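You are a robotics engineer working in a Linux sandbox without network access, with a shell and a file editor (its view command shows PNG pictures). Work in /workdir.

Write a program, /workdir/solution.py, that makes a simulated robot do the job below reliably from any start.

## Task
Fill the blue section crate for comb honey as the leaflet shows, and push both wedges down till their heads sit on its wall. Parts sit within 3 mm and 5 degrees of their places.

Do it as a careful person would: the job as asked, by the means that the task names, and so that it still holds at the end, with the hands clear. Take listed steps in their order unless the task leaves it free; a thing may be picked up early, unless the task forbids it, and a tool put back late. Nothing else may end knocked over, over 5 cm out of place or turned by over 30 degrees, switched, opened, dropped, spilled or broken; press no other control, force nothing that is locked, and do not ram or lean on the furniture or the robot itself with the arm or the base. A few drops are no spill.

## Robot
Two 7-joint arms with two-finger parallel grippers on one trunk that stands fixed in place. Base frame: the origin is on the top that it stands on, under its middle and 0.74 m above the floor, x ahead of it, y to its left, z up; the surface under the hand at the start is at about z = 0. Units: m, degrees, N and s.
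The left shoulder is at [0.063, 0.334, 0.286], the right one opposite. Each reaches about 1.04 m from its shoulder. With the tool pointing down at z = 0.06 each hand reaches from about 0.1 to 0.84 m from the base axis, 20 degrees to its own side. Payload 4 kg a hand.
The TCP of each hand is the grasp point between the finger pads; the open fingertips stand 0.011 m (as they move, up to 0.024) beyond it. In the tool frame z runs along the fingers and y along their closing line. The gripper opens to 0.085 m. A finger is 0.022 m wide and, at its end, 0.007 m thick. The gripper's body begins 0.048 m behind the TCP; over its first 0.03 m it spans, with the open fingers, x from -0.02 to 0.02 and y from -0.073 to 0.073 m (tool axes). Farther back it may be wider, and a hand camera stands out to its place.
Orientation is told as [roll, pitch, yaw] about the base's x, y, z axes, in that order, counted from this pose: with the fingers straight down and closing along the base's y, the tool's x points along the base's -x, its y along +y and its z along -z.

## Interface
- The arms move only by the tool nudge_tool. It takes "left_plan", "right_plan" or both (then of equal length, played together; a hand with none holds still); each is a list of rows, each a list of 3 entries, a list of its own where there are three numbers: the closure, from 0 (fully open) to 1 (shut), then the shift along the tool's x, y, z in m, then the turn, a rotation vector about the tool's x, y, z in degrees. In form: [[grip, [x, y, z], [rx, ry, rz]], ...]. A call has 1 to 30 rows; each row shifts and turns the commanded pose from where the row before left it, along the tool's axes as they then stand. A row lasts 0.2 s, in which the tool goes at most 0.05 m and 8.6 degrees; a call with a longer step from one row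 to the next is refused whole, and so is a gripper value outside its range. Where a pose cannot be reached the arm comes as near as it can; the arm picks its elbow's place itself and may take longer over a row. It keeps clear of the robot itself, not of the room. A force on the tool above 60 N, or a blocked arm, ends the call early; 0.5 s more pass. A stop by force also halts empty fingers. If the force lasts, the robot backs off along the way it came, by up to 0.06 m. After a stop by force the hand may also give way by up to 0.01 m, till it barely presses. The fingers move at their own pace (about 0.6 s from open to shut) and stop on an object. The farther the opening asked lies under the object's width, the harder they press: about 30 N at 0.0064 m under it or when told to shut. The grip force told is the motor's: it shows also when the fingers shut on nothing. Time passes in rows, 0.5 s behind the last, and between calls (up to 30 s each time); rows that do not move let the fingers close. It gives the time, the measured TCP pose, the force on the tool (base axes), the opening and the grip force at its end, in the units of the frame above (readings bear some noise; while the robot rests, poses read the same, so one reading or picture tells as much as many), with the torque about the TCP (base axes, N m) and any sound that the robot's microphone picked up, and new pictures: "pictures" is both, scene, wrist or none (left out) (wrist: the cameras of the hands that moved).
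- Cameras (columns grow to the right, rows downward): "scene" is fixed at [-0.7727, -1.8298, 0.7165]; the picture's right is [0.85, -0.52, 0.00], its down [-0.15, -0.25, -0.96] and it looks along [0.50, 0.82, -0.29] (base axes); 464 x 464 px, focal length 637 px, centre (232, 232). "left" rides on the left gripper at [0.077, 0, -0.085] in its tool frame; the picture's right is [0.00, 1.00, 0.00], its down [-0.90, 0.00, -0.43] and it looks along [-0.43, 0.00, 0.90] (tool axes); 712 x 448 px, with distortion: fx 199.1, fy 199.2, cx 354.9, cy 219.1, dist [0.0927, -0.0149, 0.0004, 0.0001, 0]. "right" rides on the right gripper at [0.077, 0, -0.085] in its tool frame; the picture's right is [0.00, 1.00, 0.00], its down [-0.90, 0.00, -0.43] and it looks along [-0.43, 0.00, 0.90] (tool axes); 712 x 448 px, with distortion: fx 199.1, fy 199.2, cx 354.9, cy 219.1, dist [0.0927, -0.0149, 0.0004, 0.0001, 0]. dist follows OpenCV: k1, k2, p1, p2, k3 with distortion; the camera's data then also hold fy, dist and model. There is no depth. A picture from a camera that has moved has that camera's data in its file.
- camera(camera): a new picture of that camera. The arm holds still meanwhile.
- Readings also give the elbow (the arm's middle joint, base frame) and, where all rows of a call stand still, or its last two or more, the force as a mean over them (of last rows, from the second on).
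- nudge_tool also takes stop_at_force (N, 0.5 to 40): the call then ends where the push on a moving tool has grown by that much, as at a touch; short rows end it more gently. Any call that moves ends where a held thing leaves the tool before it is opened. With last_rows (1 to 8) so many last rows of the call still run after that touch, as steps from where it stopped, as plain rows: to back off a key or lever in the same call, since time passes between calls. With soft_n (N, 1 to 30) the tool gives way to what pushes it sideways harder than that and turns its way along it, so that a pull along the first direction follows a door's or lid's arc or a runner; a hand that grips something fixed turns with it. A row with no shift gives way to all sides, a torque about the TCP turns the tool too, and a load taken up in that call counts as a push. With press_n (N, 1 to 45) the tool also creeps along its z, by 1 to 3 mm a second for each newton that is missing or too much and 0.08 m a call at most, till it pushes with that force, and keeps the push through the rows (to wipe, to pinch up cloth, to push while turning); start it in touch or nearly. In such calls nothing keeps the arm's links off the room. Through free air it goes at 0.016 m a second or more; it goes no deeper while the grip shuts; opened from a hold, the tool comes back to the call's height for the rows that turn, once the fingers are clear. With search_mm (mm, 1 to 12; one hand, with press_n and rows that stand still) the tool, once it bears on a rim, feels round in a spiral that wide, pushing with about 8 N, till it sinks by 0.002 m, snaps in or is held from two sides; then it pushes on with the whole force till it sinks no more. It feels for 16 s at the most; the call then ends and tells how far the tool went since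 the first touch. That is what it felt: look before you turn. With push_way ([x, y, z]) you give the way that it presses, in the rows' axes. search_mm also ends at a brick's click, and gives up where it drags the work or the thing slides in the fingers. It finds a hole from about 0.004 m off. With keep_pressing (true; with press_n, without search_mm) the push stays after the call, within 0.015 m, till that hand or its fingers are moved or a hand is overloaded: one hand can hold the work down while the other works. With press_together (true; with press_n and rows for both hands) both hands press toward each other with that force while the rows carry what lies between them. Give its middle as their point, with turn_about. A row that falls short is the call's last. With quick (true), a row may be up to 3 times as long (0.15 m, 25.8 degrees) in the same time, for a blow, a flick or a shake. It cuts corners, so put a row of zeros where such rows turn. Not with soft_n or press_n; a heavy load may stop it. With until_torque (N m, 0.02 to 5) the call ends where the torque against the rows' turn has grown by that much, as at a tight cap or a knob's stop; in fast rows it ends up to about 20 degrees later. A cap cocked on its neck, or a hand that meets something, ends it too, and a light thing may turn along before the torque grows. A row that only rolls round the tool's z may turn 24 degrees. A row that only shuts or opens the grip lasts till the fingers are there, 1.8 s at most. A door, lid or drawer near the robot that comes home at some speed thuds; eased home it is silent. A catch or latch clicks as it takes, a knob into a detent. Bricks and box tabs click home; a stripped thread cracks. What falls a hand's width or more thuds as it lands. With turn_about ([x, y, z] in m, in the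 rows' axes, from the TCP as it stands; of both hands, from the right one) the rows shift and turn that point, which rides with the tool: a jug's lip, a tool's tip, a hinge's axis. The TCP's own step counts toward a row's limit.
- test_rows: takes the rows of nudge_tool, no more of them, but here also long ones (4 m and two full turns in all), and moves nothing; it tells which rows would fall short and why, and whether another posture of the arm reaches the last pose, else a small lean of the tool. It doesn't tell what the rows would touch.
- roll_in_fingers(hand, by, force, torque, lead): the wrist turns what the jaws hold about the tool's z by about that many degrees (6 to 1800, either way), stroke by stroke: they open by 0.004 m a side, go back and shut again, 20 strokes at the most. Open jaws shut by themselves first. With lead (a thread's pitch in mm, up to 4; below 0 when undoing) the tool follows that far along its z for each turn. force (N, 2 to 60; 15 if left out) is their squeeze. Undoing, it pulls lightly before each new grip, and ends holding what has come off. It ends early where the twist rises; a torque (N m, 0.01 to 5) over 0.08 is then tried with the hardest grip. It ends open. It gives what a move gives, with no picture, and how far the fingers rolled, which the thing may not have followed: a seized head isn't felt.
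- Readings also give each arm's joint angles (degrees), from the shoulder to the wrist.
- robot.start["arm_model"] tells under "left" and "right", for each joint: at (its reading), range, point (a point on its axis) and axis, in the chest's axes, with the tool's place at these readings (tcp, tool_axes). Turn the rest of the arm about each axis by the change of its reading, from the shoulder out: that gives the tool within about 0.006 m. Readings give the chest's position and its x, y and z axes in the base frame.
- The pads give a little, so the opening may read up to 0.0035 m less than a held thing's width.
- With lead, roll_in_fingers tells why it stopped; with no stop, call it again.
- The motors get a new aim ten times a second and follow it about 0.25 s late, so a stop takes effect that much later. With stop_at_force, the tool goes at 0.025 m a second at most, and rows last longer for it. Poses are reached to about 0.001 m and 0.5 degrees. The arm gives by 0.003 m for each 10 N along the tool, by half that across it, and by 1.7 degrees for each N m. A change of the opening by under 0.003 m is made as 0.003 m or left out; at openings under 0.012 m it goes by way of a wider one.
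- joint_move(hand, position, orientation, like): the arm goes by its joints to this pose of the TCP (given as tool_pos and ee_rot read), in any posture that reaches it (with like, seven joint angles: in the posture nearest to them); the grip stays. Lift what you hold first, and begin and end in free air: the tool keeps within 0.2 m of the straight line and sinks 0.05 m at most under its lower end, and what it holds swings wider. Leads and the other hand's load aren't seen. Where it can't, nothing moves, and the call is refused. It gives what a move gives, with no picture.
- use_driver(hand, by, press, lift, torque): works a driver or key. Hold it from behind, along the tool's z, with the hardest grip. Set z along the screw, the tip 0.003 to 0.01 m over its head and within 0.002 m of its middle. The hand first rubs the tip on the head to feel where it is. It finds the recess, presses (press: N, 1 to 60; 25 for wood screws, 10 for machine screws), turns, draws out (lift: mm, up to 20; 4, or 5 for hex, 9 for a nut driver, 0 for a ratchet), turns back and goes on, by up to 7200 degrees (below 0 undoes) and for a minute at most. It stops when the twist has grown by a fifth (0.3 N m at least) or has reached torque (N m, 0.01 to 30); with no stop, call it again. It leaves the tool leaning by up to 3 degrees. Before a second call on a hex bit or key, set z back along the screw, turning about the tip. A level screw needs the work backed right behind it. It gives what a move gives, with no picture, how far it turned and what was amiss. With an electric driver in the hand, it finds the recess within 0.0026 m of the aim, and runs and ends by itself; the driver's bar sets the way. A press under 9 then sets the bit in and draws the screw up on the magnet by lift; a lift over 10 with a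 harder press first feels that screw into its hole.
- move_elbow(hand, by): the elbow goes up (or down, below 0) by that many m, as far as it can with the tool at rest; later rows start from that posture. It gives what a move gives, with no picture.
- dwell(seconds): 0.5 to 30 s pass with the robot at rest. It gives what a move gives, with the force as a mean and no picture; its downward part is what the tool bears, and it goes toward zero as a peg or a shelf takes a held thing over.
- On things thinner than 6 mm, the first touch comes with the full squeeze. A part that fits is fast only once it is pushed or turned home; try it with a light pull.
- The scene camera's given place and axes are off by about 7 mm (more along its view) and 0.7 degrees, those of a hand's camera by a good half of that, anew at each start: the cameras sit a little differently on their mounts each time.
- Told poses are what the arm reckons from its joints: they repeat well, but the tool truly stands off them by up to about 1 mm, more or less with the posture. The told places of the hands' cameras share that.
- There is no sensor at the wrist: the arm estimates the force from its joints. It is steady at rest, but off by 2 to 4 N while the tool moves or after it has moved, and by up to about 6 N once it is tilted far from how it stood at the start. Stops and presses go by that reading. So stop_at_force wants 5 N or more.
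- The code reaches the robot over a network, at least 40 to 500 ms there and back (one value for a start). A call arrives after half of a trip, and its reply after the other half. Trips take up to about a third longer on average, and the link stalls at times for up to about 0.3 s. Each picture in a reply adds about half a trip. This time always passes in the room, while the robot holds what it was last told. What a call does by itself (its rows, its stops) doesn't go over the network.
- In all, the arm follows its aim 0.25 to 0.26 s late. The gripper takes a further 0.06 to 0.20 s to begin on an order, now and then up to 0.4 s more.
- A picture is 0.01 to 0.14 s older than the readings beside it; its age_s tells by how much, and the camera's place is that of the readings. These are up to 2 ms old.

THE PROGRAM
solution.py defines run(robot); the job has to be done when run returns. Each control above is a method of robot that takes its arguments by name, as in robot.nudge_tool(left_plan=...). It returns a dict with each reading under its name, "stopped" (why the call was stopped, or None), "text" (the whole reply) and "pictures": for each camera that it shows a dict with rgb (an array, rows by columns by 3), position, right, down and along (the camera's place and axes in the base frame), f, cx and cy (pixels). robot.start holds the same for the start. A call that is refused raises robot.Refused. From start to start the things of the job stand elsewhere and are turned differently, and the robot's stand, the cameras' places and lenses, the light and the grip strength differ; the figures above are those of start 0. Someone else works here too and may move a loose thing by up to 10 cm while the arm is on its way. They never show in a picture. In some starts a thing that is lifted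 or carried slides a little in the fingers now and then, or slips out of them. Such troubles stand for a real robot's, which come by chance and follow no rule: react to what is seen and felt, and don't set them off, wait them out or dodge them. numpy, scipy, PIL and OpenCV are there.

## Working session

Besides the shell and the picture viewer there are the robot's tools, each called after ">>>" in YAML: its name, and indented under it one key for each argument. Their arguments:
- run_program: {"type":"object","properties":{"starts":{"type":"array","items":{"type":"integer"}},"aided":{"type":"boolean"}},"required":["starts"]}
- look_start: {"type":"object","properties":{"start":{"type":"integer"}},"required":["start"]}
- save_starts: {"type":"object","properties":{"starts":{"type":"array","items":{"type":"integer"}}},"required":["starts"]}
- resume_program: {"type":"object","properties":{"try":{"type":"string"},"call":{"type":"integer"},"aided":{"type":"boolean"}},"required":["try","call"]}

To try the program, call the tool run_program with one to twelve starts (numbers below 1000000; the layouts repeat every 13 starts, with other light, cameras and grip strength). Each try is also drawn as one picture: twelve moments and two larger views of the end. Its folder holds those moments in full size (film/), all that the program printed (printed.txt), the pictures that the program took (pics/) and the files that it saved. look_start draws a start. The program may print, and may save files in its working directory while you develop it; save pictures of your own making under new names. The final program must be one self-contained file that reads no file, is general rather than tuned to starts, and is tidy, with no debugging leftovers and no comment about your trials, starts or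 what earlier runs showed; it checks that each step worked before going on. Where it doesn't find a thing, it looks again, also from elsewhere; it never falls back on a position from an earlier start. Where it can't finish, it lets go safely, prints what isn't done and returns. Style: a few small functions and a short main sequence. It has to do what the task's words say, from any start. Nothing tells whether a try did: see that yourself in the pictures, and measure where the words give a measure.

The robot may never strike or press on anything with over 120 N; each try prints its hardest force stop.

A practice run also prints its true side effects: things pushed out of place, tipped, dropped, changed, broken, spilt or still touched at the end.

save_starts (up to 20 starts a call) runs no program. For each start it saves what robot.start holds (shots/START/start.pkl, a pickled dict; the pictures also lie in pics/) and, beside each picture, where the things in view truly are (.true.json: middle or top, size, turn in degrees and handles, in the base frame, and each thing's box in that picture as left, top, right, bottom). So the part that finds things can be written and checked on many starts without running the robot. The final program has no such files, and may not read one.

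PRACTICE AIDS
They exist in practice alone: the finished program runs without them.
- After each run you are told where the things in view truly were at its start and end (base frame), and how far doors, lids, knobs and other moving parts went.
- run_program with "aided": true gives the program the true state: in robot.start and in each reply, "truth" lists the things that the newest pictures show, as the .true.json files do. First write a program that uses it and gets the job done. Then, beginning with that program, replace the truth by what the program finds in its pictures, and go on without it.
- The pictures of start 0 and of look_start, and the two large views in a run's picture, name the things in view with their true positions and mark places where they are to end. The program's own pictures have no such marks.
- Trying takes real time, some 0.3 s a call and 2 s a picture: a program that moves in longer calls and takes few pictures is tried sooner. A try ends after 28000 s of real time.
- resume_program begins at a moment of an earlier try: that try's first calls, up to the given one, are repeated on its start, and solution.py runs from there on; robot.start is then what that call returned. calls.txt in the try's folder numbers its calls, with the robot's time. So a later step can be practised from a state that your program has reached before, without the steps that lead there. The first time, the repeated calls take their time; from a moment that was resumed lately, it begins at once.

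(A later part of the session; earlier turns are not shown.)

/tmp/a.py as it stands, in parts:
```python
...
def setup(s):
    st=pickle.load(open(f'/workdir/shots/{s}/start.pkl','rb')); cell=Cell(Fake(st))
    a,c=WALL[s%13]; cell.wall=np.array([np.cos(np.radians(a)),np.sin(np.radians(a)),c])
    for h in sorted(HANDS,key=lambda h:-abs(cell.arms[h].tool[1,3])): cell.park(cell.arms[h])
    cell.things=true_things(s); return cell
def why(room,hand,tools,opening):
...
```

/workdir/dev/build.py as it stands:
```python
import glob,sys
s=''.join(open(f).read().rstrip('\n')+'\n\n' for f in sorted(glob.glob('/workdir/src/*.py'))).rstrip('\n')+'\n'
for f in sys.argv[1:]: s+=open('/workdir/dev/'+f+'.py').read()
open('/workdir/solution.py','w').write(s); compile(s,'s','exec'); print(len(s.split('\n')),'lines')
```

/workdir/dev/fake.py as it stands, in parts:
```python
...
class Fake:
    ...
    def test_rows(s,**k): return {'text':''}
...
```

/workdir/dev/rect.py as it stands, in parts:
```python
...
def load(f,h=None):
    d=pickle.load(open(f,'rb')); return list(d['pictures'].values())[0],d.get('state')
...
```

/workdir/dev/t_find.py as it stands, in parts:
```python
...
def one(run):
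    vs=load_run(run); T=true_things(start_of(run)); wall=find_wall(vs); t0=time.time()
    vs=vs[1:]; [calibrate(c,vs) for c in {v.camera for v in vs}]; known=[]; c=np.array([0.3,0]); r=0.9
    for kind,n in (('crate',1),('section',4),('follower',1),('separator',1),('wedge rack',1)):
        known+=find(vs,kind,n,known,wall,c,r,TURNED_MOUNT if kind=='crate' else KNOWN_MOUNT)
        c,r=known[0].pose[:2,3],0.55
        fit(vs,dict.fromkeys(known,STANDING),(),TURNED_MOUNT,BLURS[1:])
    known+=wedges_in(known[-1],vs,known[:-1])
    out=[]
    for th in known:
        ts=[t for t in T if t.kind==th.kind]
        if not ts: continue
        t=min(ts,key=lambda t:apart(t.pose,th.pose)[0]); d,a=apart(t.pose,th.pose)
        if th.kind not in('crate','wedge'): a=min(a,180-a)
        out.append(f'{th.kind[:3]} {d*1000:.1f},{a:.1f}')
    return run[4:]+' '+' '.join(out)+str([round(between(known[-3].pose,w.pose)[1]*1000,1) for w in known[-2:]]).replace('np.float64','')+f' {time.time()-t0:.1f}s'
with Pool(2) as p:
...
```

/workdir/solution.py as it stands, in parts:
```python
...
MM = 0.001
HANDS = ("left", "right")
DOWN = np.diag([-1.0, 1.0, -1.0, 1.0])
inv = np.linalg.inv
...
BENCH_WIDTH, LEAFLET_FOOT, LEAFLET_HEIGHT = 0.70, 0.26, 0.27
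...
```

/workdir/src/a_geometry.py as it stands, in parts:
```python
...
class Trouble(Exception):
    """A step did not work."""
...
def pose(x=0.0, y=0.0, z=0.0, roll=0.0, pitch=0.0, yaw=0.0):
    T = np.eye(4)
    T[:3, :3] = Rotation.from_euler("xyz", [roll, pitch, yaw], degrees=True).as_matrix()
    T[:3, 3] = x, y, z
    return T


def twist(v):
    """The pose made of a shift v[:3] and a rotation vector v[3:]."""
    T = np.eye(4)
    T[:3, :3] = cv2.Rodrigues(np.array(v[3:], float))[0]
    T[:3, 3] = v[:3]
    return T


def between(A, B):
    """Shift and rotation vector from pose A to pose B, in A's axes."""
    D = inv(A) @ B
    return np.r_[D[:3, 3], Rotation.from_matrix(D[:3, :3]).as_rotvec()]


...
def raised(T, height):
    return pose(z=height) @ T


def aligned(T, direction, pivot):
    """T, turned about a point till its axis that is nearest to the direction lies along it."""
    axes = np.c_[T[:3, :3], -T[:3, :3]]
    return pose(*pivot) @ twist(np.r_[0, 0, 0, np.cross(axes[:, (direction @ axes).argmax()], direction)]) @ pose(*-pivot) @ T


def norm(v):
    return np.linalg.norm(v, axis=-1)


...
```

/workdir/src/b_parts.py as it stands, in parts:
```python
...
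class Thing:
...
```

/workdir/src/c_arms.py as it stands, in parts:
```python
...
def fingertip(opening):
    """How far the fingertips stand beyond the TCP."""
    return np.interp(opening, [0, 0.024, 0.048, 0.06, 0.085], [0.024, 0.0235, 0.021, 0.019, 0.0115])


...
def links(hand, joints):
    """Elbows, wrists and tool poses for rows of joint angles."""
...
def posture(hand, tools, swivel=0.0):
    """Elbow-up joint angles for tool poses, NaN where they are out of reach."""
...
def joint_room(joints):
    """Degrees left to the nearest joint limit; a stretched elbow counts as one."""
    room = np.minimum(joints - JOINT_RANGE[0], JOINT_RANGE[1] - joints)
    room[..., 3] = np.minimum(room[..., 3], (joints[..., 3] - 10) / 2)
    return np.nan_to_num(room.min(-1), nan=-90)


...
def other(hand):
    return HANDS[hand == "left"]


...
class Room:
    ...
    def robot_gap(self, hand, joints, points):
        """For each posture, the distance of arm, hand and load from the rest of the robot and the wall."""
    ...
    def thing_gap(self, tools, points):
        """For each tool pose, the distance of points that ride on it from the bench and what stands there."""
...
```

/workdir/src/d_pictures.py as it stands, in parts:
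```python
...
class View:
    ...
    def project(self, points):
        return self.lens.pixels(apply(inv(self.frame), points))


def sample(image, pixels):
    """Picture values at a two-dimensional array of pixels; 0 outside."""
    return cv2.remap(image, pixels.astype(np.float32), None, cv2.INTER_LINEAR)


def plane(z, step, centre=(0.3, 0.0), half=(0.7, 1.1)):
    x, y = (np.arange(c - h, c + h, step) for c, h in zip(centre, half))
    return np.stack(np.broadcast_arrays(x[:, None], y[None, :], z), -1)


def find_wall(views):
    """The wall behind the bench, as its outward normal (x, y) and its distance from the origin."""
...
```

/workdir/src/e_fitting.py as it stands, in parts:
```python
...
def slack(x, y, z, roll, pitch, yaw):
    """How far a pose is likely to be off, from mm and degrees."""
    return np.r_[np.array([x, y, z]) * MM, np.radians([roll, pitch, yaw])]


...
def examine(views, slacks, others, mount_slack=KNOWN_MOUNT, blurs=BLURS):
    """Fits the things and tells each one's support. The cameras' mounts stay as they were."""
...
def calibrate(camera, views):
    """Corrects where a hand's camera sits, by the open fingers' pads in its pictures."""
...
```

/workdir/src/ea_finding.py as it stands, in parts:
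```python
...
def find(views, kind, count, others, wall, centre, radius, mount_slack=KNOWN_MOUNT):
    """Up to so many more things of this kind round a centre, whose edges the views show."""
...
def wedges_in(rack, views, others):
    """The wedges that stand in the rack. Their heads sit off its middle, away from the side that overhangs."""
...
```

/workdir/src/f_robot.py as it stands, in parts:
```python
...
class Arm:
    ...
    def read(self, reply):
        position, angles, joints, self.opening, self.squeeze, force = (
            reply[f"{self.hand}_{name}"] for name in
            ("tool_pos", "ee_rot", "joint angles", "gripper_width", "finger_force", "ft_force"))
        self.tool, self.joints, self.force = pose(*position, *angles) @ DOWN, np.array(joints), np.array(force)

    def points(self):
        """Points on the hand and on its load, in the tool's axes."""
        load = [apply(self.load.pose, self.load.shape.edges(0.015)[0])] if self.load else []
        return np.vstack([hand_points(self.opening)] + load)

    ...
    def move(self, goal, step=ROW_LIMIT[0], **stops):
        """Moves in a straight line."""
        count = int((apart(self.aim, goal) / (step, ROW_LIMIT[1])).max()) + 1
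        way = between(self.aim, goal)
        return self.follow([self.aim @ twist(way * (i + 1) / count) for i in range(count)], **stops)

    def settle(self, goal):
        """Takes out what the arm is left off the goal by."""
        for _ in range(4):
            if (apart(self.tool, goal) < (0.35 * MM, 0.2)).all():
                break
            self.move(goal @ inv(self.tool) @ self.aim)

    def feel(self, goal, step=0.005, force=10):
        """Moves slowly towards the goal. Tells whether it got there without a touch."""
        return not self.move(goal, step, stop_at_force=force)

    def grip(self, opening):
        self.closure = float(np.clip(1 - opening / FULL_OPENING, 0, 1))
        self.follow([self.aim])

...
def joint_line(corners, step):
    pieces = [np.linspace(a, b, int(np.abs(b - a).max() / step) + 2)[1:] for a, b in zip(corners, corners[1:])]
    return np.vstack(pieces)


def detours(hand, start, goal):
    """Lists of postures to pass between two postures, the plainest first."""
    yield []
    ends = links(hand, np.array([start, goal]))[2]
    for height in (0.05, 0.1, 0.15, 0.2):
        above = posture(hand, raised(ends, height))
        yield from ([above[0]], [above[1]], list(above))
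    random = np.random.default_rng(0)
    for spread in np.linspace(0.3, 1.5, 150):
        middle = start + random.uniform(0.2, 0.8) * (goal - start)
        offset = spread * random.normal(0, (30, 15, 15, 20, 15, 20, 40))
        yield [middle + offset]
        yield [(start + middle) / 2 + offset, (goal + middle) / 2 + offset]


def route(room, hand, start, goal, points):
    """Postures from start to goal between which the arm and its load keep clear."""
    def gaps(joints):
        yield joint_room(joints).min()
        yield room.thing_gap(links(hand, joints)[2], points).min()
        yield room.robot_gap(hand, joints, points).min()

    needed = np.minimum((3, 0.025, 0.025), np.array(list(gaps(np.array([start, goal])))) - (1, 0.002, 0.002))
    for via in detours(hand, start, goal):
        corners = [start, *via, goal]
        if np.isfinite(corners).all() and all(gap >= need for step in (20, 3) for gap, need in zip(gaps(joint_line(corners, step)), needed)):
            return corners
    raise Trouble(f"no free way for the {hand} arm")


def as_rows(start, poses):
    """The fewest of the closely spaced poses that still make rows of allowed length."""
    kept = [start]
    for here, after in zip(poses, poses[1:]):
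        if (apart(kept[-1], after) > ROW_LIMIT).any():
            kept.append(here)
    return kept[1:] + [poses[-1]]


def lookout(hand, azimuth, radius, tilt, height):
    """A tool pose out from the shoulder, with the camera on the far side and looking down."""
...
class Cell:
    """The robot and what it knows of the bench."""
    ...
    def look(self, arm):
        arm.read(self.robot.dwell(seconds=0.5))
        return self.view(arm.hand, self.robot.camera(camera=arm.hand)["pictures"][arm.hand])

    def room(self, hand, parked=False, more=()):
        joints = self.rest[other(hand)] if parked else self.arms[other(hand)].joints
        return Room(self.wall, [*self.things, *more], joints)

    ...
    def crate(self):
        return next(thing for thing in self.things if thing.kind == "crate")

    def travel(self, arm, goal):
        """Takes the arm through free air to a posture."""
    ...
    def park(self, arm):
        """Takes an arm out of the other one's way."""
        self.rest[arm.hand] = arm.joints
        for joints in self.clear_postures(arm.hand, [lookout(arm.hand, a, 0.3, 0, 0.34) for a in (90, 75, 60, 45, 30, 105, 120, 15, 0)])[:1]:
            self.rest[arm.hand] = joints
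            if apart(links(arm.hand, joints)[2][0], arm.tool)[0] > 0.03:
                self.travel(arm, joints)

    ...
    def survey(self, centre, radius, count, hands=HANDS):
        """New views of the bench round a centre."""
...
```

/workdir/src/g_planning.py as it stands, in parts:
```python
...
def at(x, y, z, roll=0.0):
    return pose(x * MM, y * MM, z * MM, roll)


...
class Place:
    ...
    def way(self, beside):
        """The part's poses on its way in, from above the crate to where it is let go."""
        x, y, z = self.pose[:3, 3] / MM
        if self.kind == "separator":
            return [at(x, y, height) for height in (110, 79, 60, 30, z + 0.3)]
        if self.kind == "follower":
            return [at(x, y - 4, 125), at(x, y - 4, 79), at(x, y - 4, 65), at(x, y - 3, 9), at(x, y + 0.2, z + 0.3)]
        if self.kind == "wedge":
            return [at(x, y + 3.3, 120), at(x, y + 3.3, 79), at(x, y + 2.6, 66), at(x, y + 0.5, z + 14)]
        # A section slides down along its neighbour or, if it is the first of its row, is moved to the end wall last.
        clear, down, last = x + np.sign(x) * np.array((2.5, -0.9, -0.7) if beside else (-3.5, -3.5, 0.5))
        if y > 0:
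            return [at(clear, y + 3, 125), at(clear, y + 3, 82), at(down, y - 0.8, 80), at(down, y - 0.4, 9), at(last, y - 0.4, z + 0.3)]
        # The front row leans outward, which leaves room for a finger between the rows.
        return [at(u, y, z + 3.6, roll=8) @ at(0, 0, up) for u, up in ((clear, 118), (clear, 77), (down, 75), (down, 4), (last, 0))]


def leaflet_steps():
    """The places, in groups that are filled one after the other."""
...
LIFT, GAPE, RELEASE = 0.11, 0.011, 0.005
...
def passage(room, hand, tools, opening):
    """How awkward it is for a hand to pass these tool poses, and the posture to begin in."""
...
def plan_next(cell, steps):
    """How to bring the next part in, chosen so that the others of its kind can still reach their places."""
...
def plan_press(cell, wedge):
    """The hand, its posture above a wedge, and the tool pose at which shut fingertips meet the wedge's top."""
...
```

```bash
cd /workdir; python - <<'E'
s=open('src/f_robot.py').read()
a=s.index('def detours'); b=s.index('def as_rows')
s=s[:a]+'''def detours(hand, start, goal):
    """Postures to try on the way between two postures: those above the ends, then random ones with the hand down."""
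    ends = links(hand, np.array([start, goal]))[2]
    for height in (0.04, 0.08, 0.12, 0.18):
        yield from posture(hand, raised(ends, height))
    random = np.random.default_rng(0)
    for spread in np.linspace(0.3, 2, 600):
        tool = links(hand, start + random.random() * (goal - start))[2][0]
        shift, turned = spread * random.normal((0, 0, 0.04), 0.06), spread * random.normal(0, (0.15, 0.15, 0.6))
        yield posture(hand, pose(*shift) @ tool @ twist(np.r_[0, 0, 0, turned]), spread * random.normal(0, 8))[0]


def route(room, hand, start, goal, points):
    """Postures from start to goal between which the arm and its load keep clear. Two trees grow till they meet."""
    def gaps(joints):
        yield joint_room(joints).min()
        yield room.thing_gap(links(hand, joints)[2], points).min()
        yield room.robot_gap(hand, joints, points).min()

    def clear(a, b):
        return all(gap >= need for step in (15, 2.5) for gap, need in zip(gaps(joint_line([a, b], step)), needed))

    def grown(tree, target):
        for branch in sorted(tree, key=lambda branch: norm(branch[-1] - target) + 20 * len(branch))[:3]:
            if clear(branch[-1], target):
                tree.append([*branch, target])
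                return tree[-1]

    needed = np.minimum((3, 0.025, 0.025), np.array(list(gaps(np.array([start, goal])))) - (1, 0.002, 0.002))
    if clear(start, goal):
        return [start, goal]
    trees = [[start]], [[goal]]
    for via in detours(hand, start, goal):
        if np.isfinite(via).all() and clear(via, via):
            there, back = (grown(tree, via) for tree in trees)
            if there and back:
                corners = there + back[-2::-1]
                for i in range(len(corners) - 2, 0, -1):
                    if clear(corners[i - 1], corners[i + 1]):
                        del corners[i]
                return corners
    raise Trouble(f"no free way for the {hand} arm")


'''+s[b:]
open('src/f_robot.py','w').write(s)
E
OMP_NUM_THREADS=1 python dev/t_plan.py
```

```text
0 r9/20 r13/20 l9/20 r5/0 l4/10 r3/0 r12/50 r4/10 Pr0 Pl0 26s sim 116
1 l4/0 l15/40 l12/30 l10/20 r3/0 l0/0 l14/40 no free way for the left arm 39s sim 111
2 l5/10 l8/30 l2/10 r5/30 l3/0 l2/0 l3/10 l2/10 Pl0 Pl0 19s sim 84
3 l5/0 r15/40 r8/30 r8/10 r4/20 l2/10 r4/20 l2/10 Pl15 Pl0 19s sim 96
4 l7/0 r7/30 l7/30 r6/10 r5/20 l2/10 r4/10 l2/10 Pr0 Pl0 24s sim 114
5 l3/0 l0/0 l0/0 l3/0 l2/0 l0/0 l5/10 l2/10 Pl0 Pl0 10s sim 71
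6 l3/0 r6/0 r2/0 r6/10 l4/0 r0/0 r11/40 l7/10 Pl0 Pl0 17s sim 107
7 l3/0 r5/30 l0/0 l3/0 l3/0 l1/0 l10/40 l9/40 Pl0 Pl0 13s sim 101
8 l3/0 l11/20 l5/20 r7/30 l3/0 l1/0 l2/20 l2/10 Pl0 Pl0 16s sim 74
9 l3/0 r8/30 r3/10 r6/20 r4/10 l1/0 l4/30 l2/10 Pl0 Pl0 17s sim 94
10 l4/10 l7/30 l5/20 l12/20 l3/0 l1/0 l3/10 l3/10 Pl0 Pl0 20s sim 69
11 l8/20 r7/20 r1/10 r4/0 r2/0 l3/0 l3/10 l3/10 Pl0 Pl0 19s sim 78
12 r3/0 r5/30 r4/20 r10/30 r6/20 r2/0 r9/40 r4/10 Pr0 Pr15 18s sim 70
```

```bash
cd /workdir; cat > /tmp/b.py <<'E'
exec(open('/tmp/a.py').read().split('for s in (1,3)')[0])
cell=setup(1); steps=leaflet_steps()
def gaps(room,h,j,pts): return joint_room(j).min().round(),room.thing_gap(links(h,j)[2],pts).min().round(3),room.robot_gap(h,j,pts).min().round(3)
print([(t.kind,t.pose[:2,3],np.degrees(np.arctan2(t.pose[1,0],t.pose[0,0])).round()) for t in cell.things if 'wedge' in t.kind])
for g in steps[:4]:
    for pl in g:
        t=next(t for t in cell.things if t.kind==pl.kind and t not in cell.packed); t.pose=cell.crate.pose@pl.pose; pl.part=t; cell.packed.append(t)
for _ in range(2):
    p=plan_next(cell,steps); arm=cell.arms[p.hand]
    print(p.part.pose[:2,3],p.hand,p.over_part.round(),p.over_place.round(),arm.joints.round(),p.grasp.width,p.grasp.pose[:3,2])
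    cell.park(cell.arms[other(p.hand)]); arm.grip(p.grasp.width+GAPE)
    print(np.array([gaps(cell.room(p.hand),p.hand,j[None],arm.points()) for j in joint_line([arm.joints,arm.joints,p.over_part],20)]).T)
    cell.travel(arm,p.over_part)
    cell.things.remove(p.part); arm.load=Thing(p.part.kind,inv(p.grasp.pose))
    print(np.array([gaps(cell.room(p.hand),p.hand,j[None],arm.points()) for j in joint_line([arm.joints,arm.joints,p.over_place],15)]).T)
    cell.travel(arm,p.over_place); arm.load=None
    p.part.pose=cell.crate.pose@p.place.pose@p.flip; p.place.part=p.part; cell.packed.append(p.part); cell.things.append(p.part)
E
python /tmp/b.py 2>&1 | sed 's/np.float64//g' | tail -32 | cut -c1-300
```

```text
[('wedge', array([ 0.028, -0.147]), (-112.0)), ('wedge', array([ 0.002, -0.212]), (-112.0))]
[ 0.002 -0.212] left [148.  49.  54.  84.   2.  58. -86.] [ 129.   11.    0.  133.   33.   68. -150.] [-90.  -1.  -0. 102.  -0.  80.  -0.] 0.024 [ 0.     0.643 -0.766]
[[37.    39.    41.    43.    43.    42.    41.    41.    40.    39.    38.    38.    27.   ]
 [ 0.318  0.302  0.224  0.143  0.071  0.017 -0.016 -0.023 -0.     0.054  0.138  0.178  0.185]
 [ 0.195  0.206  0.217  0.178  0.091  0.029  0.003  0.012  0.052  0.124  0.037 -0.064  0.045]]
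Traceback (most recent call last):
  File "/tmp/b.py", line 13, in <module>
    cell.travel(arm,p.over_part)
    ~~~~~~~~~~~^^^^^^^^^^^^^^^^^
  File "/workdir/src/f_robot.py", line 182, in travel
    corners = route(self.room(arm.hand), arm.hand, arm.joints, goal, arm.points())
  File "/workdir/src/f_robot.py", line 130, in route
    raise Trouble(f"no free way for the {hand} arm")
Trouble: no free way for the left arm
```

```bash
cd /workdir; cat > /tmp/b.py <<'E'
exec(open('/tmp/a.py').read().split('for s in (1,3)')[0])
for s in (1,0):
    cell=setup(s); steps=leaflet_steps(); print('layout',s)
    for g in steps[:4]:
        for pl in g:
            t=next(t for t in cell.things if t.kind==pl.kind and t not in cell.packed); t.pose=cell.crate.pose@pl.pose; pl.part=t; cell.packed.append(t)
    def G(turned,side,tilt,w):
        tips=0.082-0.018+0.011*abs(np.sin(np.radians(tilt)))
        return pose(yaw=turned)@pose(0,0,tips,pitch=tilt)@pose(yaw=side)@DOWN@pose(z=-fingertip(w))
    GS=[[(G(t,sd,tl,w),w) for tl in range(-70,71,10)] for t,w in((90,.024),(0,.02)) for sd in (0,180)]
    def show(h,poses,gape):
        r=[]
        for row in GS:
            o=''
            for g,w in row:
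                tools=np.array([P@g for P in poses]); c=why(cell.room(h,True),h,tools,w+gape)
                if c=='.':
                    e=passage(cell.room(h,True),h,tools,w+gape)[0]; c=str(min(9,int(e)))
                o+=c
            r.append(o)
        return ' '.join(r)
    for h in HANDS:
        for p in [t for t in cell.things if t.kind=='wedge']: print(h[0],'part    ',show(h,[raised(p.pose,z) for z in (LIFT,.025,0)],GAPE),p.pose[:2,3])
        for pl in steps[4]:
            for up in (0,16): print(h[0],f'place {up:2}',show(h,[cell.crate.pose@T for T in pl.way(False)[:-1]+[raised(pl.way(False)[-1],up*MM)]],RELEASE),(cell.crate.pose@pl.pose)[:2,3])
E
python /tmp/b.py
```

```text
layout 1
l part     R668RR410122246 R668RR300122246 JJJRR4213RRJJJJ JJJ62103RRRJJJJ [ 0.028 -0.147]
l part     2245R554RRRRRRR 2245R8RRRRRRRRR JRR32125RRJJJJJ J96123RRRRJJJJJ [ 0.002 -0.212]
l place  0 3333JJJJTTT3TTT 6673JJJJTTT2TTT JJJJJJJJTTTTTTR JJJJJJJJTTTTTTR [0.102 0.123]
l place 16 33333JJ22100122 66433JJ2210000T JJJJJJJ43225TTT JJJJJJJ31014TTT [0.102 0.123]
l place  0 RRRRRRRRRTT4TTT RRRRRR4TTTT4TTT JJJJJJTTTTTRRJJ JJJJJJTTTTTRRJJ [ 0.103 -0.007]
l place 16 RRRRRRRR4111001 RRRRRR32211100T JJJJJ766666RRJJ JJJJJ744444RRJJ [ 0.103 -0.007]
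r part     R44345JJJJJJJJ9 R66665JJJJJJJJ5 RRRRR5JJJJJJJJJ RRR643JJJJJJJJJ [ 0.028 -0.147]
r part     00002JJJJJJJJJJ 34RRRJJJJJJJJJJ RRR44JJJJJJJJJJ R7436JJJJJJJJJJ [ 0.002 -0.212]
r place  0 578R620TTTT2TTT 578R620TTTT2TTT JJJJRRTTTTTJJJJ JJJJRRTTTTTJJJJ [0.102 0.123]
r place 16 568R62000000000 568R6200000000T JJJJRR41001JJJJ JJJJRR32221JJJJ [0.102 0.123]
r place  0 RRRRRRRRRTT4TTT RRRRRR4TTTT4TTT JJRTTTTTTJJJJJJ JJRTTTTTTJJJJJJ [ 0.103 -0.007]
r place 16 RRRRRRRR4111002 RRRRRR32211100T JJR644444JJJJJJ JJR866666JJJJJJ [ 0.103 -0.007]
layout 0
l part     JJJJJJJJJJJJJJJ JJJJJJJJJJJJJJJ RRRRJJJJJJJJJJJ RRRRJJJJJJJJJJJ [ 0.123 -0.543]
l part     JJJJJJJJJJJJJJJ JJJJJJJJJJJJJJJ RRRJJJJJJJJJJJJ RRRJJJJJJJJJJJJ [ 0.118 -0.612]
l place  0 JJJJJJJJJJJJJJJ JJJJJJJJJJJJJJJ JJJJJJJJJTTTTTT JJJJJJJJJTTTTTT [ 0.275 -0.436]
l place 16 JJJJJJJJJJJJJJJ JJJJJJJJJJJJJJJ JJJJJJJJJ202TTT JJJJJJJJJ202TTT [ 0.275 -0.436]
l place  0 JJJJJJJTTRRRRRR JJJJJJJTTRRRRRR JJJJJJJTTTTTTTT JJJJJJJTTTTTTTT [ 0.276 -0.306]
l place 16 JJJJJJJ10RRRRRR JJJJJJJ13RRRRRR JJJJJJJ10000012 JJJJJJJ10000000 [ 0.276 -0.306]
r part     012JJJJJ210122T 33JJJJJJ210000T JJJJJJJJ222224T JJJJJJJJ100002T [ 0.123 -0.543]
r part     000011100000012 222011100000000 JJJJJJJ1222224J JJJJJJJ0000002J [ 0.118 -0.612]
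r place  0 R600000TJJJJJJJ R522221TJJJJJJJ TTTTTTTTJJJJJTT TTTTTTTTJJJJJTT [ 0.275 -0.436]
r place 16 RT000001JJJJJJJ R5222101JJJJJJJ 000000123JJJTTT 222100123JJJTTT [ 0.275 -0.436]
r place  0 R600001JJJJJJJJ R622223JJJJJJJJ TTTTTTJJTTTTTTT TTTTTTJJTTTTTTT [ 0.276 -0.306]
r place 16 RT000002JJJJJJJ R6222227JJJJJJJ TTT323332210222 TTT323332210000 [ 0.276 -0.306]
```

```bash
cd /workdir; python - <<'E'
s=open('src/g_planning.py').read()
s=s.replace("at(x, y + 3.3, 79), at(x, y + 2.6, 66), at(x, y + 0.5, z + 14)]","at(x, y + 3.3, 79), at(x, y + 2.2, 66), at(x, y + 0.6, z + 29)]")
open('src/g_planning.py','w').write(s)
E
cat > src/h_job.py <<'E'

# ---------------------------------------------------------------- the job

def explore(cell):
    """Looks the bench over and finds the crate and its parts."""
    for arm in sorted(cell.arms.values(), key=lambda arm: -abs(arm.tool[1, 3])):
        cell.park(arm)
        cell.views.append(cell.look(arm))
    cell.wall = find_wall(cell.views)
    grid = plane(0.05, 0.01)
    blue = sum(ndimage.gaussian_filter(sample(view.maps["blue"], view.project(grid)), 5) for view in cell.views)
    centre = grid.reshape(-1, 3)[(blue * (cell.wall[2] - grid[..., :2] @ cell.wall[:2] > LEAFLET_FOOT)).argmax(), :2]
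    cell.views += cell.survey(centre, 0.48, 7)
    for arm in cell.arms.values():
        calibrate(arm.camera, cell.views)
    cell.wall = find_wall(cell.views)
    views = [view for view in cell.views if view.camera is not cell.scene_camera]
    for kind, count in (("crate", 1), ("section", 4), ("follower", 1), ("separator", 1), ("wedge rack", 1)):
        found = find(views, kind, count, cell.things, cell.wall, centre, 0.55, TURNED_MOUNT)
        if len(found) < count:
            raise Trouble(f"can't find the {kind}")
        cell.things += found
        centre = cell.crate.pose[:2, 3]
        fit(views, dict.fromkeys(cell.things, STANDING), (), TURNED_MOUNT, BLURS[1:])
    cell.things += wedges_in(cell.things[-1], views, cell.things[:-1])


def watch(cell, arm, thing):
    """Looks at a standing thing, and at what the hand holds, and corrects their poses."""
    view, before = cell.look(arm), thing.pose
    thing.pose = aligned(before, UP, before[:3, 3])
    slacks = {thing: STANDING}
    if arm.load:
        square = aligned(arm.load.pose, np.array([0.0, 1.0, 0.0]), np.zeros(3))
        held = Thing(arm.load.kind, arm.tool @ pose(y=-square[1, 3]) @ square)
        closing = np.abs(square[1, :3])
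        slacks[held] = slack(*(8 - 7.5 * closing), *(0.4 + 4.6 * closing))
    shares = examine([view], slacks, [t for t in cell.things if t is not thing])
    if min(shares) < SEEN_ONCE:
        thing.pose = before
        raise Trouble(f"lost sight of the {list(slacks)[np.argmin(shares)].kind}")
    if arm.load:
        arm.load.pose = inv(arm.tool) @ held.pose
    for part in cell.packed if thing.kind == "crate" else ():
        part.pose = thing.pose @ inv(before) @ part.pose


SEEN_ONCE = 0.35


def pick(cell, plan):
    arm, part, width = cell.arms[plan.hand], plan.part, plan.grasp.width
    cell.park(cell.arms[other(plan.hand)])
    arm.grip(width + GAPE)
    cell.travel(arm, plan.over_part)
    for height in (0.03, 0):
        watch(cell, arm, part)
        if not arm.feel(raised(part.pose @ plan.grasp.pose, height)):
            raise Trouble(f"the hand met something at the {part.kind}")
    watch(cell, arm, part)
    arm.settle(part.pose @ plan.grasp.pose)
    arm.grip(width - 0.008)
    if abs(arm.opening - width) > 0.004:
        raise Trouble(f"the grip missed the {part.kind}")
    cell.things.remove(part)
    arm.load = Thing(part.kind, inv(arm.tool) @ part.pose)
    if not arm.feel(raised(arm.aim, 0.06)):
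        raise Trouble(f"the {part.kind} is stuck")
    arm.move(raised(arm.aim, LIFT - 0.06))


def insert(cell, plan, beside):
    arm = cell.arms[plan.hand]
    cell.travel(arm, plan.over_place)
    for i, waypoint in enumerate(plan.place.way(beside)):
        watch(cell, arm, cell.crate)
        goal = cell.crate.pose @ waypoint @ plan.flip @ inv(arm.load.pose)
        if not arm.feel(goal, 0.002 if i == 2 else 0.005):
            raise Trouble(f"the {plan.part.kind} met something")
        if i == 1:
            watch(cell, arm, cell.crate)
            arm.settle(cell.crate.pose @ waypoint @ plan.flip @ inv(arm.load.pose))
    watch(cell, arm, cell.crate)
    arm.grip(plan.grasp.width + RELEASE)
    plan.part.pose, arm.load = cell.crate.pose @ plan.place.pose @ plan.flip, None
    cell.things.append(plan.part)
    cell.packed.append(plan.part)
    plan.place.part = plan.part
    arm.feel(pose(*0.03 * (cell.crate.pose @ waypoint)[:3, 2]) @ arm.aim)
    arm.move(raised(arm.aim, 0.05))
    inspect(cell, arm)


def inspect(cell, arm):
    view = cell.look(arm)
    examine([view], {cell.crate: STANDING, **dict.fromkeys(cell.packed, LEANING)}, [t for t in cell.things if t is not cell.crate and t not in cell.packed])


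def press(cell, place):
    hand, above, touch = plan_press(cell, place)
    arm = cell.arms[hand]
    cell.park(cell.arms[other(hand)])
    arm.grip(0)
    cell.travel(arm, above)
    watch(cell, arm, cell.crate)
    arm.feel(raised(cell.crate.pose @ touch, 0.035))
    arm.feel(raised(cell.crate.pose @ touch, -0.008), 0.003, 25)
    arm.move(raised(cell.crate.pose @ touch, 0.08))
    inspect(cell, arm)


def run(robot):
    cell, steps = Cell(robot), leaflet_steps()
    try:
        explore(cell)
        for group in steps:
            for count in range(len(group)):
                plan = plan_next(cell, steps)
                pick(cell, plan)
                insert(cell, plan, beside=count > 0)
        for place in steps[-1]:
            press(cell, place)
    except Trouble as trouble:
        print("Not done:", trouble)
E
cat > dev/hooks.py <<'E'

# ================================================================ dev hooks
import pickle as _pk, time as _tm, sys as _sys
np.set_printoptions(precision=3, suppress=True, linewidth=200, legacy='1.25')
_N=[0]; _T0=_tm.time(); _LAST={'t':0,'calls':0}; _LOG=open('log.txt','w')
def log(*a): print(f"[{_LAST['t']:.0f}]",*a,file=_LOG,flush=True)
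def _md(v): return ' '.join(f'{x:.1f}' for x in np.r_[v[:3]*1000,np.degrees(v[3:])])
def _wrap(owner,name):
    def deco(f):
        if owner is None: old=globals()[name]; globals()[name]=lambda *a,**k:f(old,*a,**k)
        else: old=getattr(owner,name); setattr(owner,name,lambda *a,**k:f(old,*a,**k))
    return deco
@_wrap(Cell,'view')
def _(old,self,name,picture):
    v=old(self,name,picture); v.n=_N[0]; _N[0]+=1; _LAST['cell']=self
    arms={h:dict(tool=a.tool,joints=a.joints,opening=a.opening,mount=a.camera.mount,load=a.load and (a.load.kind,a.load.pose)) for h,a in self.arms.items()}
    _pk.dump(dict(name=name,picture=picture,arms=arms,things=[(t.kind,t.pose) for t in self.things],wall=getattr(self,'wall',None),truth=_LAST.get('truth'),t=_LAST['t']),open(f'v{v.n:03d}.pkl','wb'))
    return v
@_wrap(Cell,'look')
def _(old,self,arm):
    class R:
        def __getattr__(s,n): return getattr(robot,n)
        def camera(s,**k):
            r=robot.camera(**k); _LAST['truth']=r.get('truth'); return r
    robot=self.robot; self.robot=R()
    try: return old(self,arm)
    finally: self.robot=robot
@_wrap(Arm,'read')
def _(old,self,reply):
    old(self,reply); _LAST['t']=reply['time']
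    if reply['stopped']: log('  STOP',self.hand,reply['stopped'],'tool',self.tool[:3,3],'F',self.force,'w',self.opening)
    for l in reply['text'].split('\n'):
        if any(k in l for k in('sound','thud','click','short','slip','left the')): log('  TEXT',l[:200])
@_wrap(Cell,'travel')
def _(old,self,arm,goal):
    old(self,arm,goal); log('  travel',arm.hand,goal.round(),'off',(arm.joints-goal).round())
@_wrap(Arm,'swing')
def _(old,self,j):
    log('  swing',self.hand,self.joints.round(),'->',j.round()); old(self,j)
@_wrap(Arm,'reaches')
def _(old,self,poses):
    r=old(self,poses)
    if not r: log('  unreachable:',self.robot.test_rows(**self.plan(poses[::-(len(poses) // 30 + 1)][::-1]))['text'][:300])
    return r
@_wrap(Arm,'feel')
def _(old,self,goal,*a,**k):
    r=old(self,goal,*a,**k); log('  feel',r,'off',_md(between(goal,self.tool)),'F',self.force); return r
@_wrap(Arm,'settle')
def _(old,self,goal):
    t=_LAST['t']; old(self,goal); log('  settle off',_md(between(goal,self.tool)),'bias',_md(between(goal,self.aim)),f"{_LAST['t']-t:.1f}s")
@_wrap(Arm,'grip')
def _(old,self,w):
    old(self,w); log(f'  grip {w*1000:.1f} -> {self.opening*1000:.1f} {self.squeeze}N')
@_wrap(None,'examine')
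def _(old,views,slacks,*a,**k):
    before={t:t.pose for t in slacks}; r=old(views,slacks,*a,**k); cell=_LAST['cell']
    if len(views)==1:
        crate=next((t for t in slacks if t.kind=='crate'),None)
        log(f'  v{views[0].n}',' | '.join(f"{t.kind[:3]} {s:.2f} "+(f"at {_md(between(crate.pose,t.pose@pose(yaw=180*((inv(crate.pose)@t.pose)[0,0]<0))))} " if crate and t is not crate else '')+(f"moved {_md(between(before[t],t.pose))}" if len(slacks)<3 or t is crate else '') for t,s in zip(slacks,r)))
    return r
@_wrap(None,'plan_next')
def _(old,*a,**k):
    p=old(*a,**k); log('PLAN',p.place.name,p.place.pose[:2,3],p.hand,f'effort {p.effort:.1f} part',p.part.pose[:3,3],'grasp',p.grasp.pose[:3,3],'z',p.grasp.pose[:3,2],'x',p.grasp.pose[:3,0],'real',round(_tm.time()-_T0)); return p
@_wrap(Trouble,'__init__')
def _(old,self,*a):
    old(self,*a); log('TROUBLE',*a)
E
python dev/build.py hooks
```

```text
1187 lines
```

>>> run_program:
  starts: [5,2,9]
  aided: true

```text
start 5: the program ran to its end; ended at 120 s after 78 calls; force stops 0; side effects: sc separator is still touched; picture: runs/011_start5/film.png
truly, at the start (base frame, m): section crate middle [0.587, 0.178, 0.038], turned 44.0 degrees; slotted separator middle [0.628, 0.498, 0.047], turned 59.0 degrees; honey section middle [0.418, -0.05, 0.054], turned 71.0 degrees; honey section middle [0.351, 0.063, 0.054], turned -137.0 degrees; honey section middle [0.385, 0.25, 0.054], turned 70.0 degrees; honey section middle [0.508, 0.347, 0.054], turned 131.0 degrees; follower board middle [0.585, 0.523, 0.078], turned 59.0 degrees; wedge middle [0.635, 0.372, 0.051], turned 30.0 degrees; wedge middle [0.696, 0.408, 0.051], turned 30.0 degrees; section crate leaflet middle [0.332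, 0.579, 0.133], turned 47.0 degrees; board rack middle [0.606, 0.51, 0.021], turned 59.0 degrees; wedge rack middle [0.667, 0.388, 0.03], turned 30.0 degrees
truly, at the end (base frame, m): section crate middle [0.585, 0.178, 0.038], turned 44.0 degrees; slotted separator middle [0.577, 0.185, 0.051], turned 44.0 degrees; honey section middle [0.418, -0.05, 0.054], turned 71.0 degrees; honey section middle [0.351, 0.063, 0.054], turned -137.0 degrees; honey section middle [0.385, 0.25, 0.054], turned 70.0 degrees; honey section middle [0.508, 0.347, 0.054], turned 131.0 degrees; follower board middle [0.585, 0.523, 0.078], turned 59.0 degrees; wedge middle [0.635, 0.372, 0.051], turned 30.0 degrees; wedge middle [0.696, 0.408, 0.051], turned 30.0 degrees; wedge rack middle [0.667, 0.388, 0.03], turned 30.0 degrees; board rack middle [0.606, 0.51, 0.021], turned 59.0 degrees; cracked disc middle [-0.17, -0.573, 0.009], turned 5.0 degrees; section crate leaflet middle [0.332, 0.579, 0.133], turned 47.0 degrees
truly, parts that move: yellow fittings box lid flap turns from 90 (shut) to 0 (open) degrees: 0 at the start, 0 to 0 on the way, 0 at the end; yellow fittings box lid turns from 90 (shut) to 0 (open) degrees: 0 at the start, 0 to 0 on the way, 0 at the end
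Not done: the separator met something

start 2: the program ran to its end; ended at 157 s after 83 calls; force stops 0; side effects: sc separator is still touched; picture: runs/011_start2/film.png
truly, at the start (base frame, m): section crate middle [0.215, 0.462, 0.038], turned 91.0 degrees; slotted separator middle [0.178, 0.804, 0.047], turned 86.0 degrees; honey section middle [0.344, 0.485, 0.054], turned -107.0 degrees; honey section middle [0.35, 0.272, 0.054], turned -47.0 degrees; honey section middle [0.196, 0.231, 0.054], turned 89.0 degrees; honey section middle [0.054, 0.167, 0.054], turned -30.0 degrees; follower board middle [0.128, 0.807, 0.078], turned 86.0 degrees; wedge middle [0.366, 0.649, 0.051], turned 86.0 degrees; wedge middle [0.371, 0.718, 0.051], turned 86.0 degrees; wedge rack middle [0.371, 0.683, 0.03], turned 86.0 degrees; scrap tray middle [0.275, -0.105, 0.015], turned 90.0 degrees
truly, at the end (base frame, m): section crate middle [0.216, 0.461, 0.038], turned 90.0 degrees; slotted separator middle [0.205, 0.468, 0.052], turned 90.0 degrees; honey section middle [0.344, 0.485, 0.054], turned -107.0 degrees; honey section middle [0.35, 0.272, 0.054], turned -47.0 degrees; honey section middle [0.196, 0.231, 0.054], turned 89.0 degrees; honey section middle [0.054, 0.167, 0.054], turned -30.0 degrees; follower board middle [0.127, 0.807, 0.078], turned 86.0 degrees; wedge middle [0.366, 0.649, 0.051], turned 86.0 degrees; wedge middle [0.371, 0.718, 0.051], turned 86.0 degrees; wedge rack middle [0.371, 0.683, 0.03], turned 86.0 degrees; section crate leaflet middle [-0.068, 0.608, 0.133], turned 96.0 degrees; board rack middle [0.152, 0.805, 0.021], turned 86.0 degrees; new disc middle [0.205, -0.575, 0.009], turned 160.0 degrees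; cracked disc middle [0.335, -0.575, 0.009], turned 50.0 degrees
truly, parts that move: yellow fittings box lid flap turns from 90 (shut) to 0 (open) degrees: 0 at the start, 0 to 0 on the way, 0 at the end; yellow fittings box right lid wing turns from 90 (shut) to 0 (open) degrees: 0 at the start, 0 to 0 on the way, 0 at the end; yellow fittings box lid turns from 90 (shut) to 0 (open) degrees: 0 at the start, 0 to 0 on the way, 0 at the end; yellow fittings box left lid wing turns from 90 (shut) to 0 (open) degrees: 0 at the start, 0 to 0 on the way, 0 at the end; yellow fittings box back wall turns from 90 (shut) to 0 (open) degrees: -0 at the start, -0 to -0 on the way, -0 at the end
Not done: the separator met something

start 9: the program ran to its end; ended at 196 s after 133 calls; force stops 0; side effects: sc section is still touched; picture: runs/011_start9/film.png
truly, at the start (base frame, m): section crate middle [0.248, -0.282, 0.038], turned -173.0 degrees; slotted separator middle [0.168, -0.041, 0.047], turned 87.0 degrees; honey section middle [0.363, -0.463, 0.054], turned 96.0 degrees; honey section middle [0.069, -0.461, 0.054], turned 45.0 degrees; honey section middle [0.269, -0.461, 0.054], turned 69.0 degrees; honey section middle [0.083, -0.575, 0.054], turned 160.0 degrees; follower board middle [0.118, -0.038, 0.078], turned 87.0 degrees; wedge middle [0.282, -0.138, 0.051], turned 100.0 degrees; wedge middle [0.27, -0.069, 0.051], turned 100.0 degrees; wedge rack middle [0.278, -0.104, 0.03], turned 100.0 degrees
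truly, at the end (base frame, m): section crate middle [0.248, -0.281, 0.038], turned -173.0 degrees; slotted separator middle [0.249, -0.292, 0.051], turned 7.0 degrees; honey section middle [0.363, -0.463, 0.054], turned 96.0 degrees; honey section middle [0.198, -0.323, 0.059], turned -173.0 degrees; honey section middle [0.269, -0.461, 0.054], turned 69.0 degrees; honey section middle [0.083, -0.575, 0.054], turned 160.0 degrees; follower board middle [0.118, -0.038, 0.078], turned 87.0 degrees; wedge middle [0.282, -0.138, 0.051], turned 100.0 degrees; wedge middle [0.27, -0.069, 0.051], turned 100.0 degrees; wedge rack middle [0.278, -0.104, 0.03], turned 100.0 degrees; board rack middle [0.143, -0.039, 0.021], turned 87.0 degrees; section crate leaflet middle [-0.115, -0.384, 0.133], turned 85.0 degrees
truly, parts that move: yellow fittings box right side turns from 90 (shut) to 0 (open) degrees: 0 at the start, 0 to 0 on the way, 0 at the end; yellow fittings box right front ear turns from 90 (shut) to 0 (open) degrees: -0 at the start, -0 to -0 on the way, -0 at the end; yellow fittings box right back ear turns from 90 (shut) to 0 (open) degrees: 0 at the start, 0 to 0 on the way, 0 at the end; yellow fittings box front wall turns from 90 (shut) to 0 (open) degrees: -0 at the start, -0 to -0 on the way, -0 at the end; yellow fittings box wall top turns from 90 (shut) to 0 (open) degrees: -0 at the start, -0 to -0 on the way, -0 at the end; yellow fittings box lid flap turns from 90 (shut) to 0 (open) degrees: 0 at the start, 0 to 0 on the way, 0 at the end; yellow fittings box right lid wing turns from 90 (shut) to 0 (open) degrees: 0 at the start, 0 to 0 on the way, 0 at the end; yellow fittings box lid turns from 90 (shut) to 0 (open) degrees: 0 at the start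, 0 to 0 on the way, 0 at the end
Not done: the section met something
```

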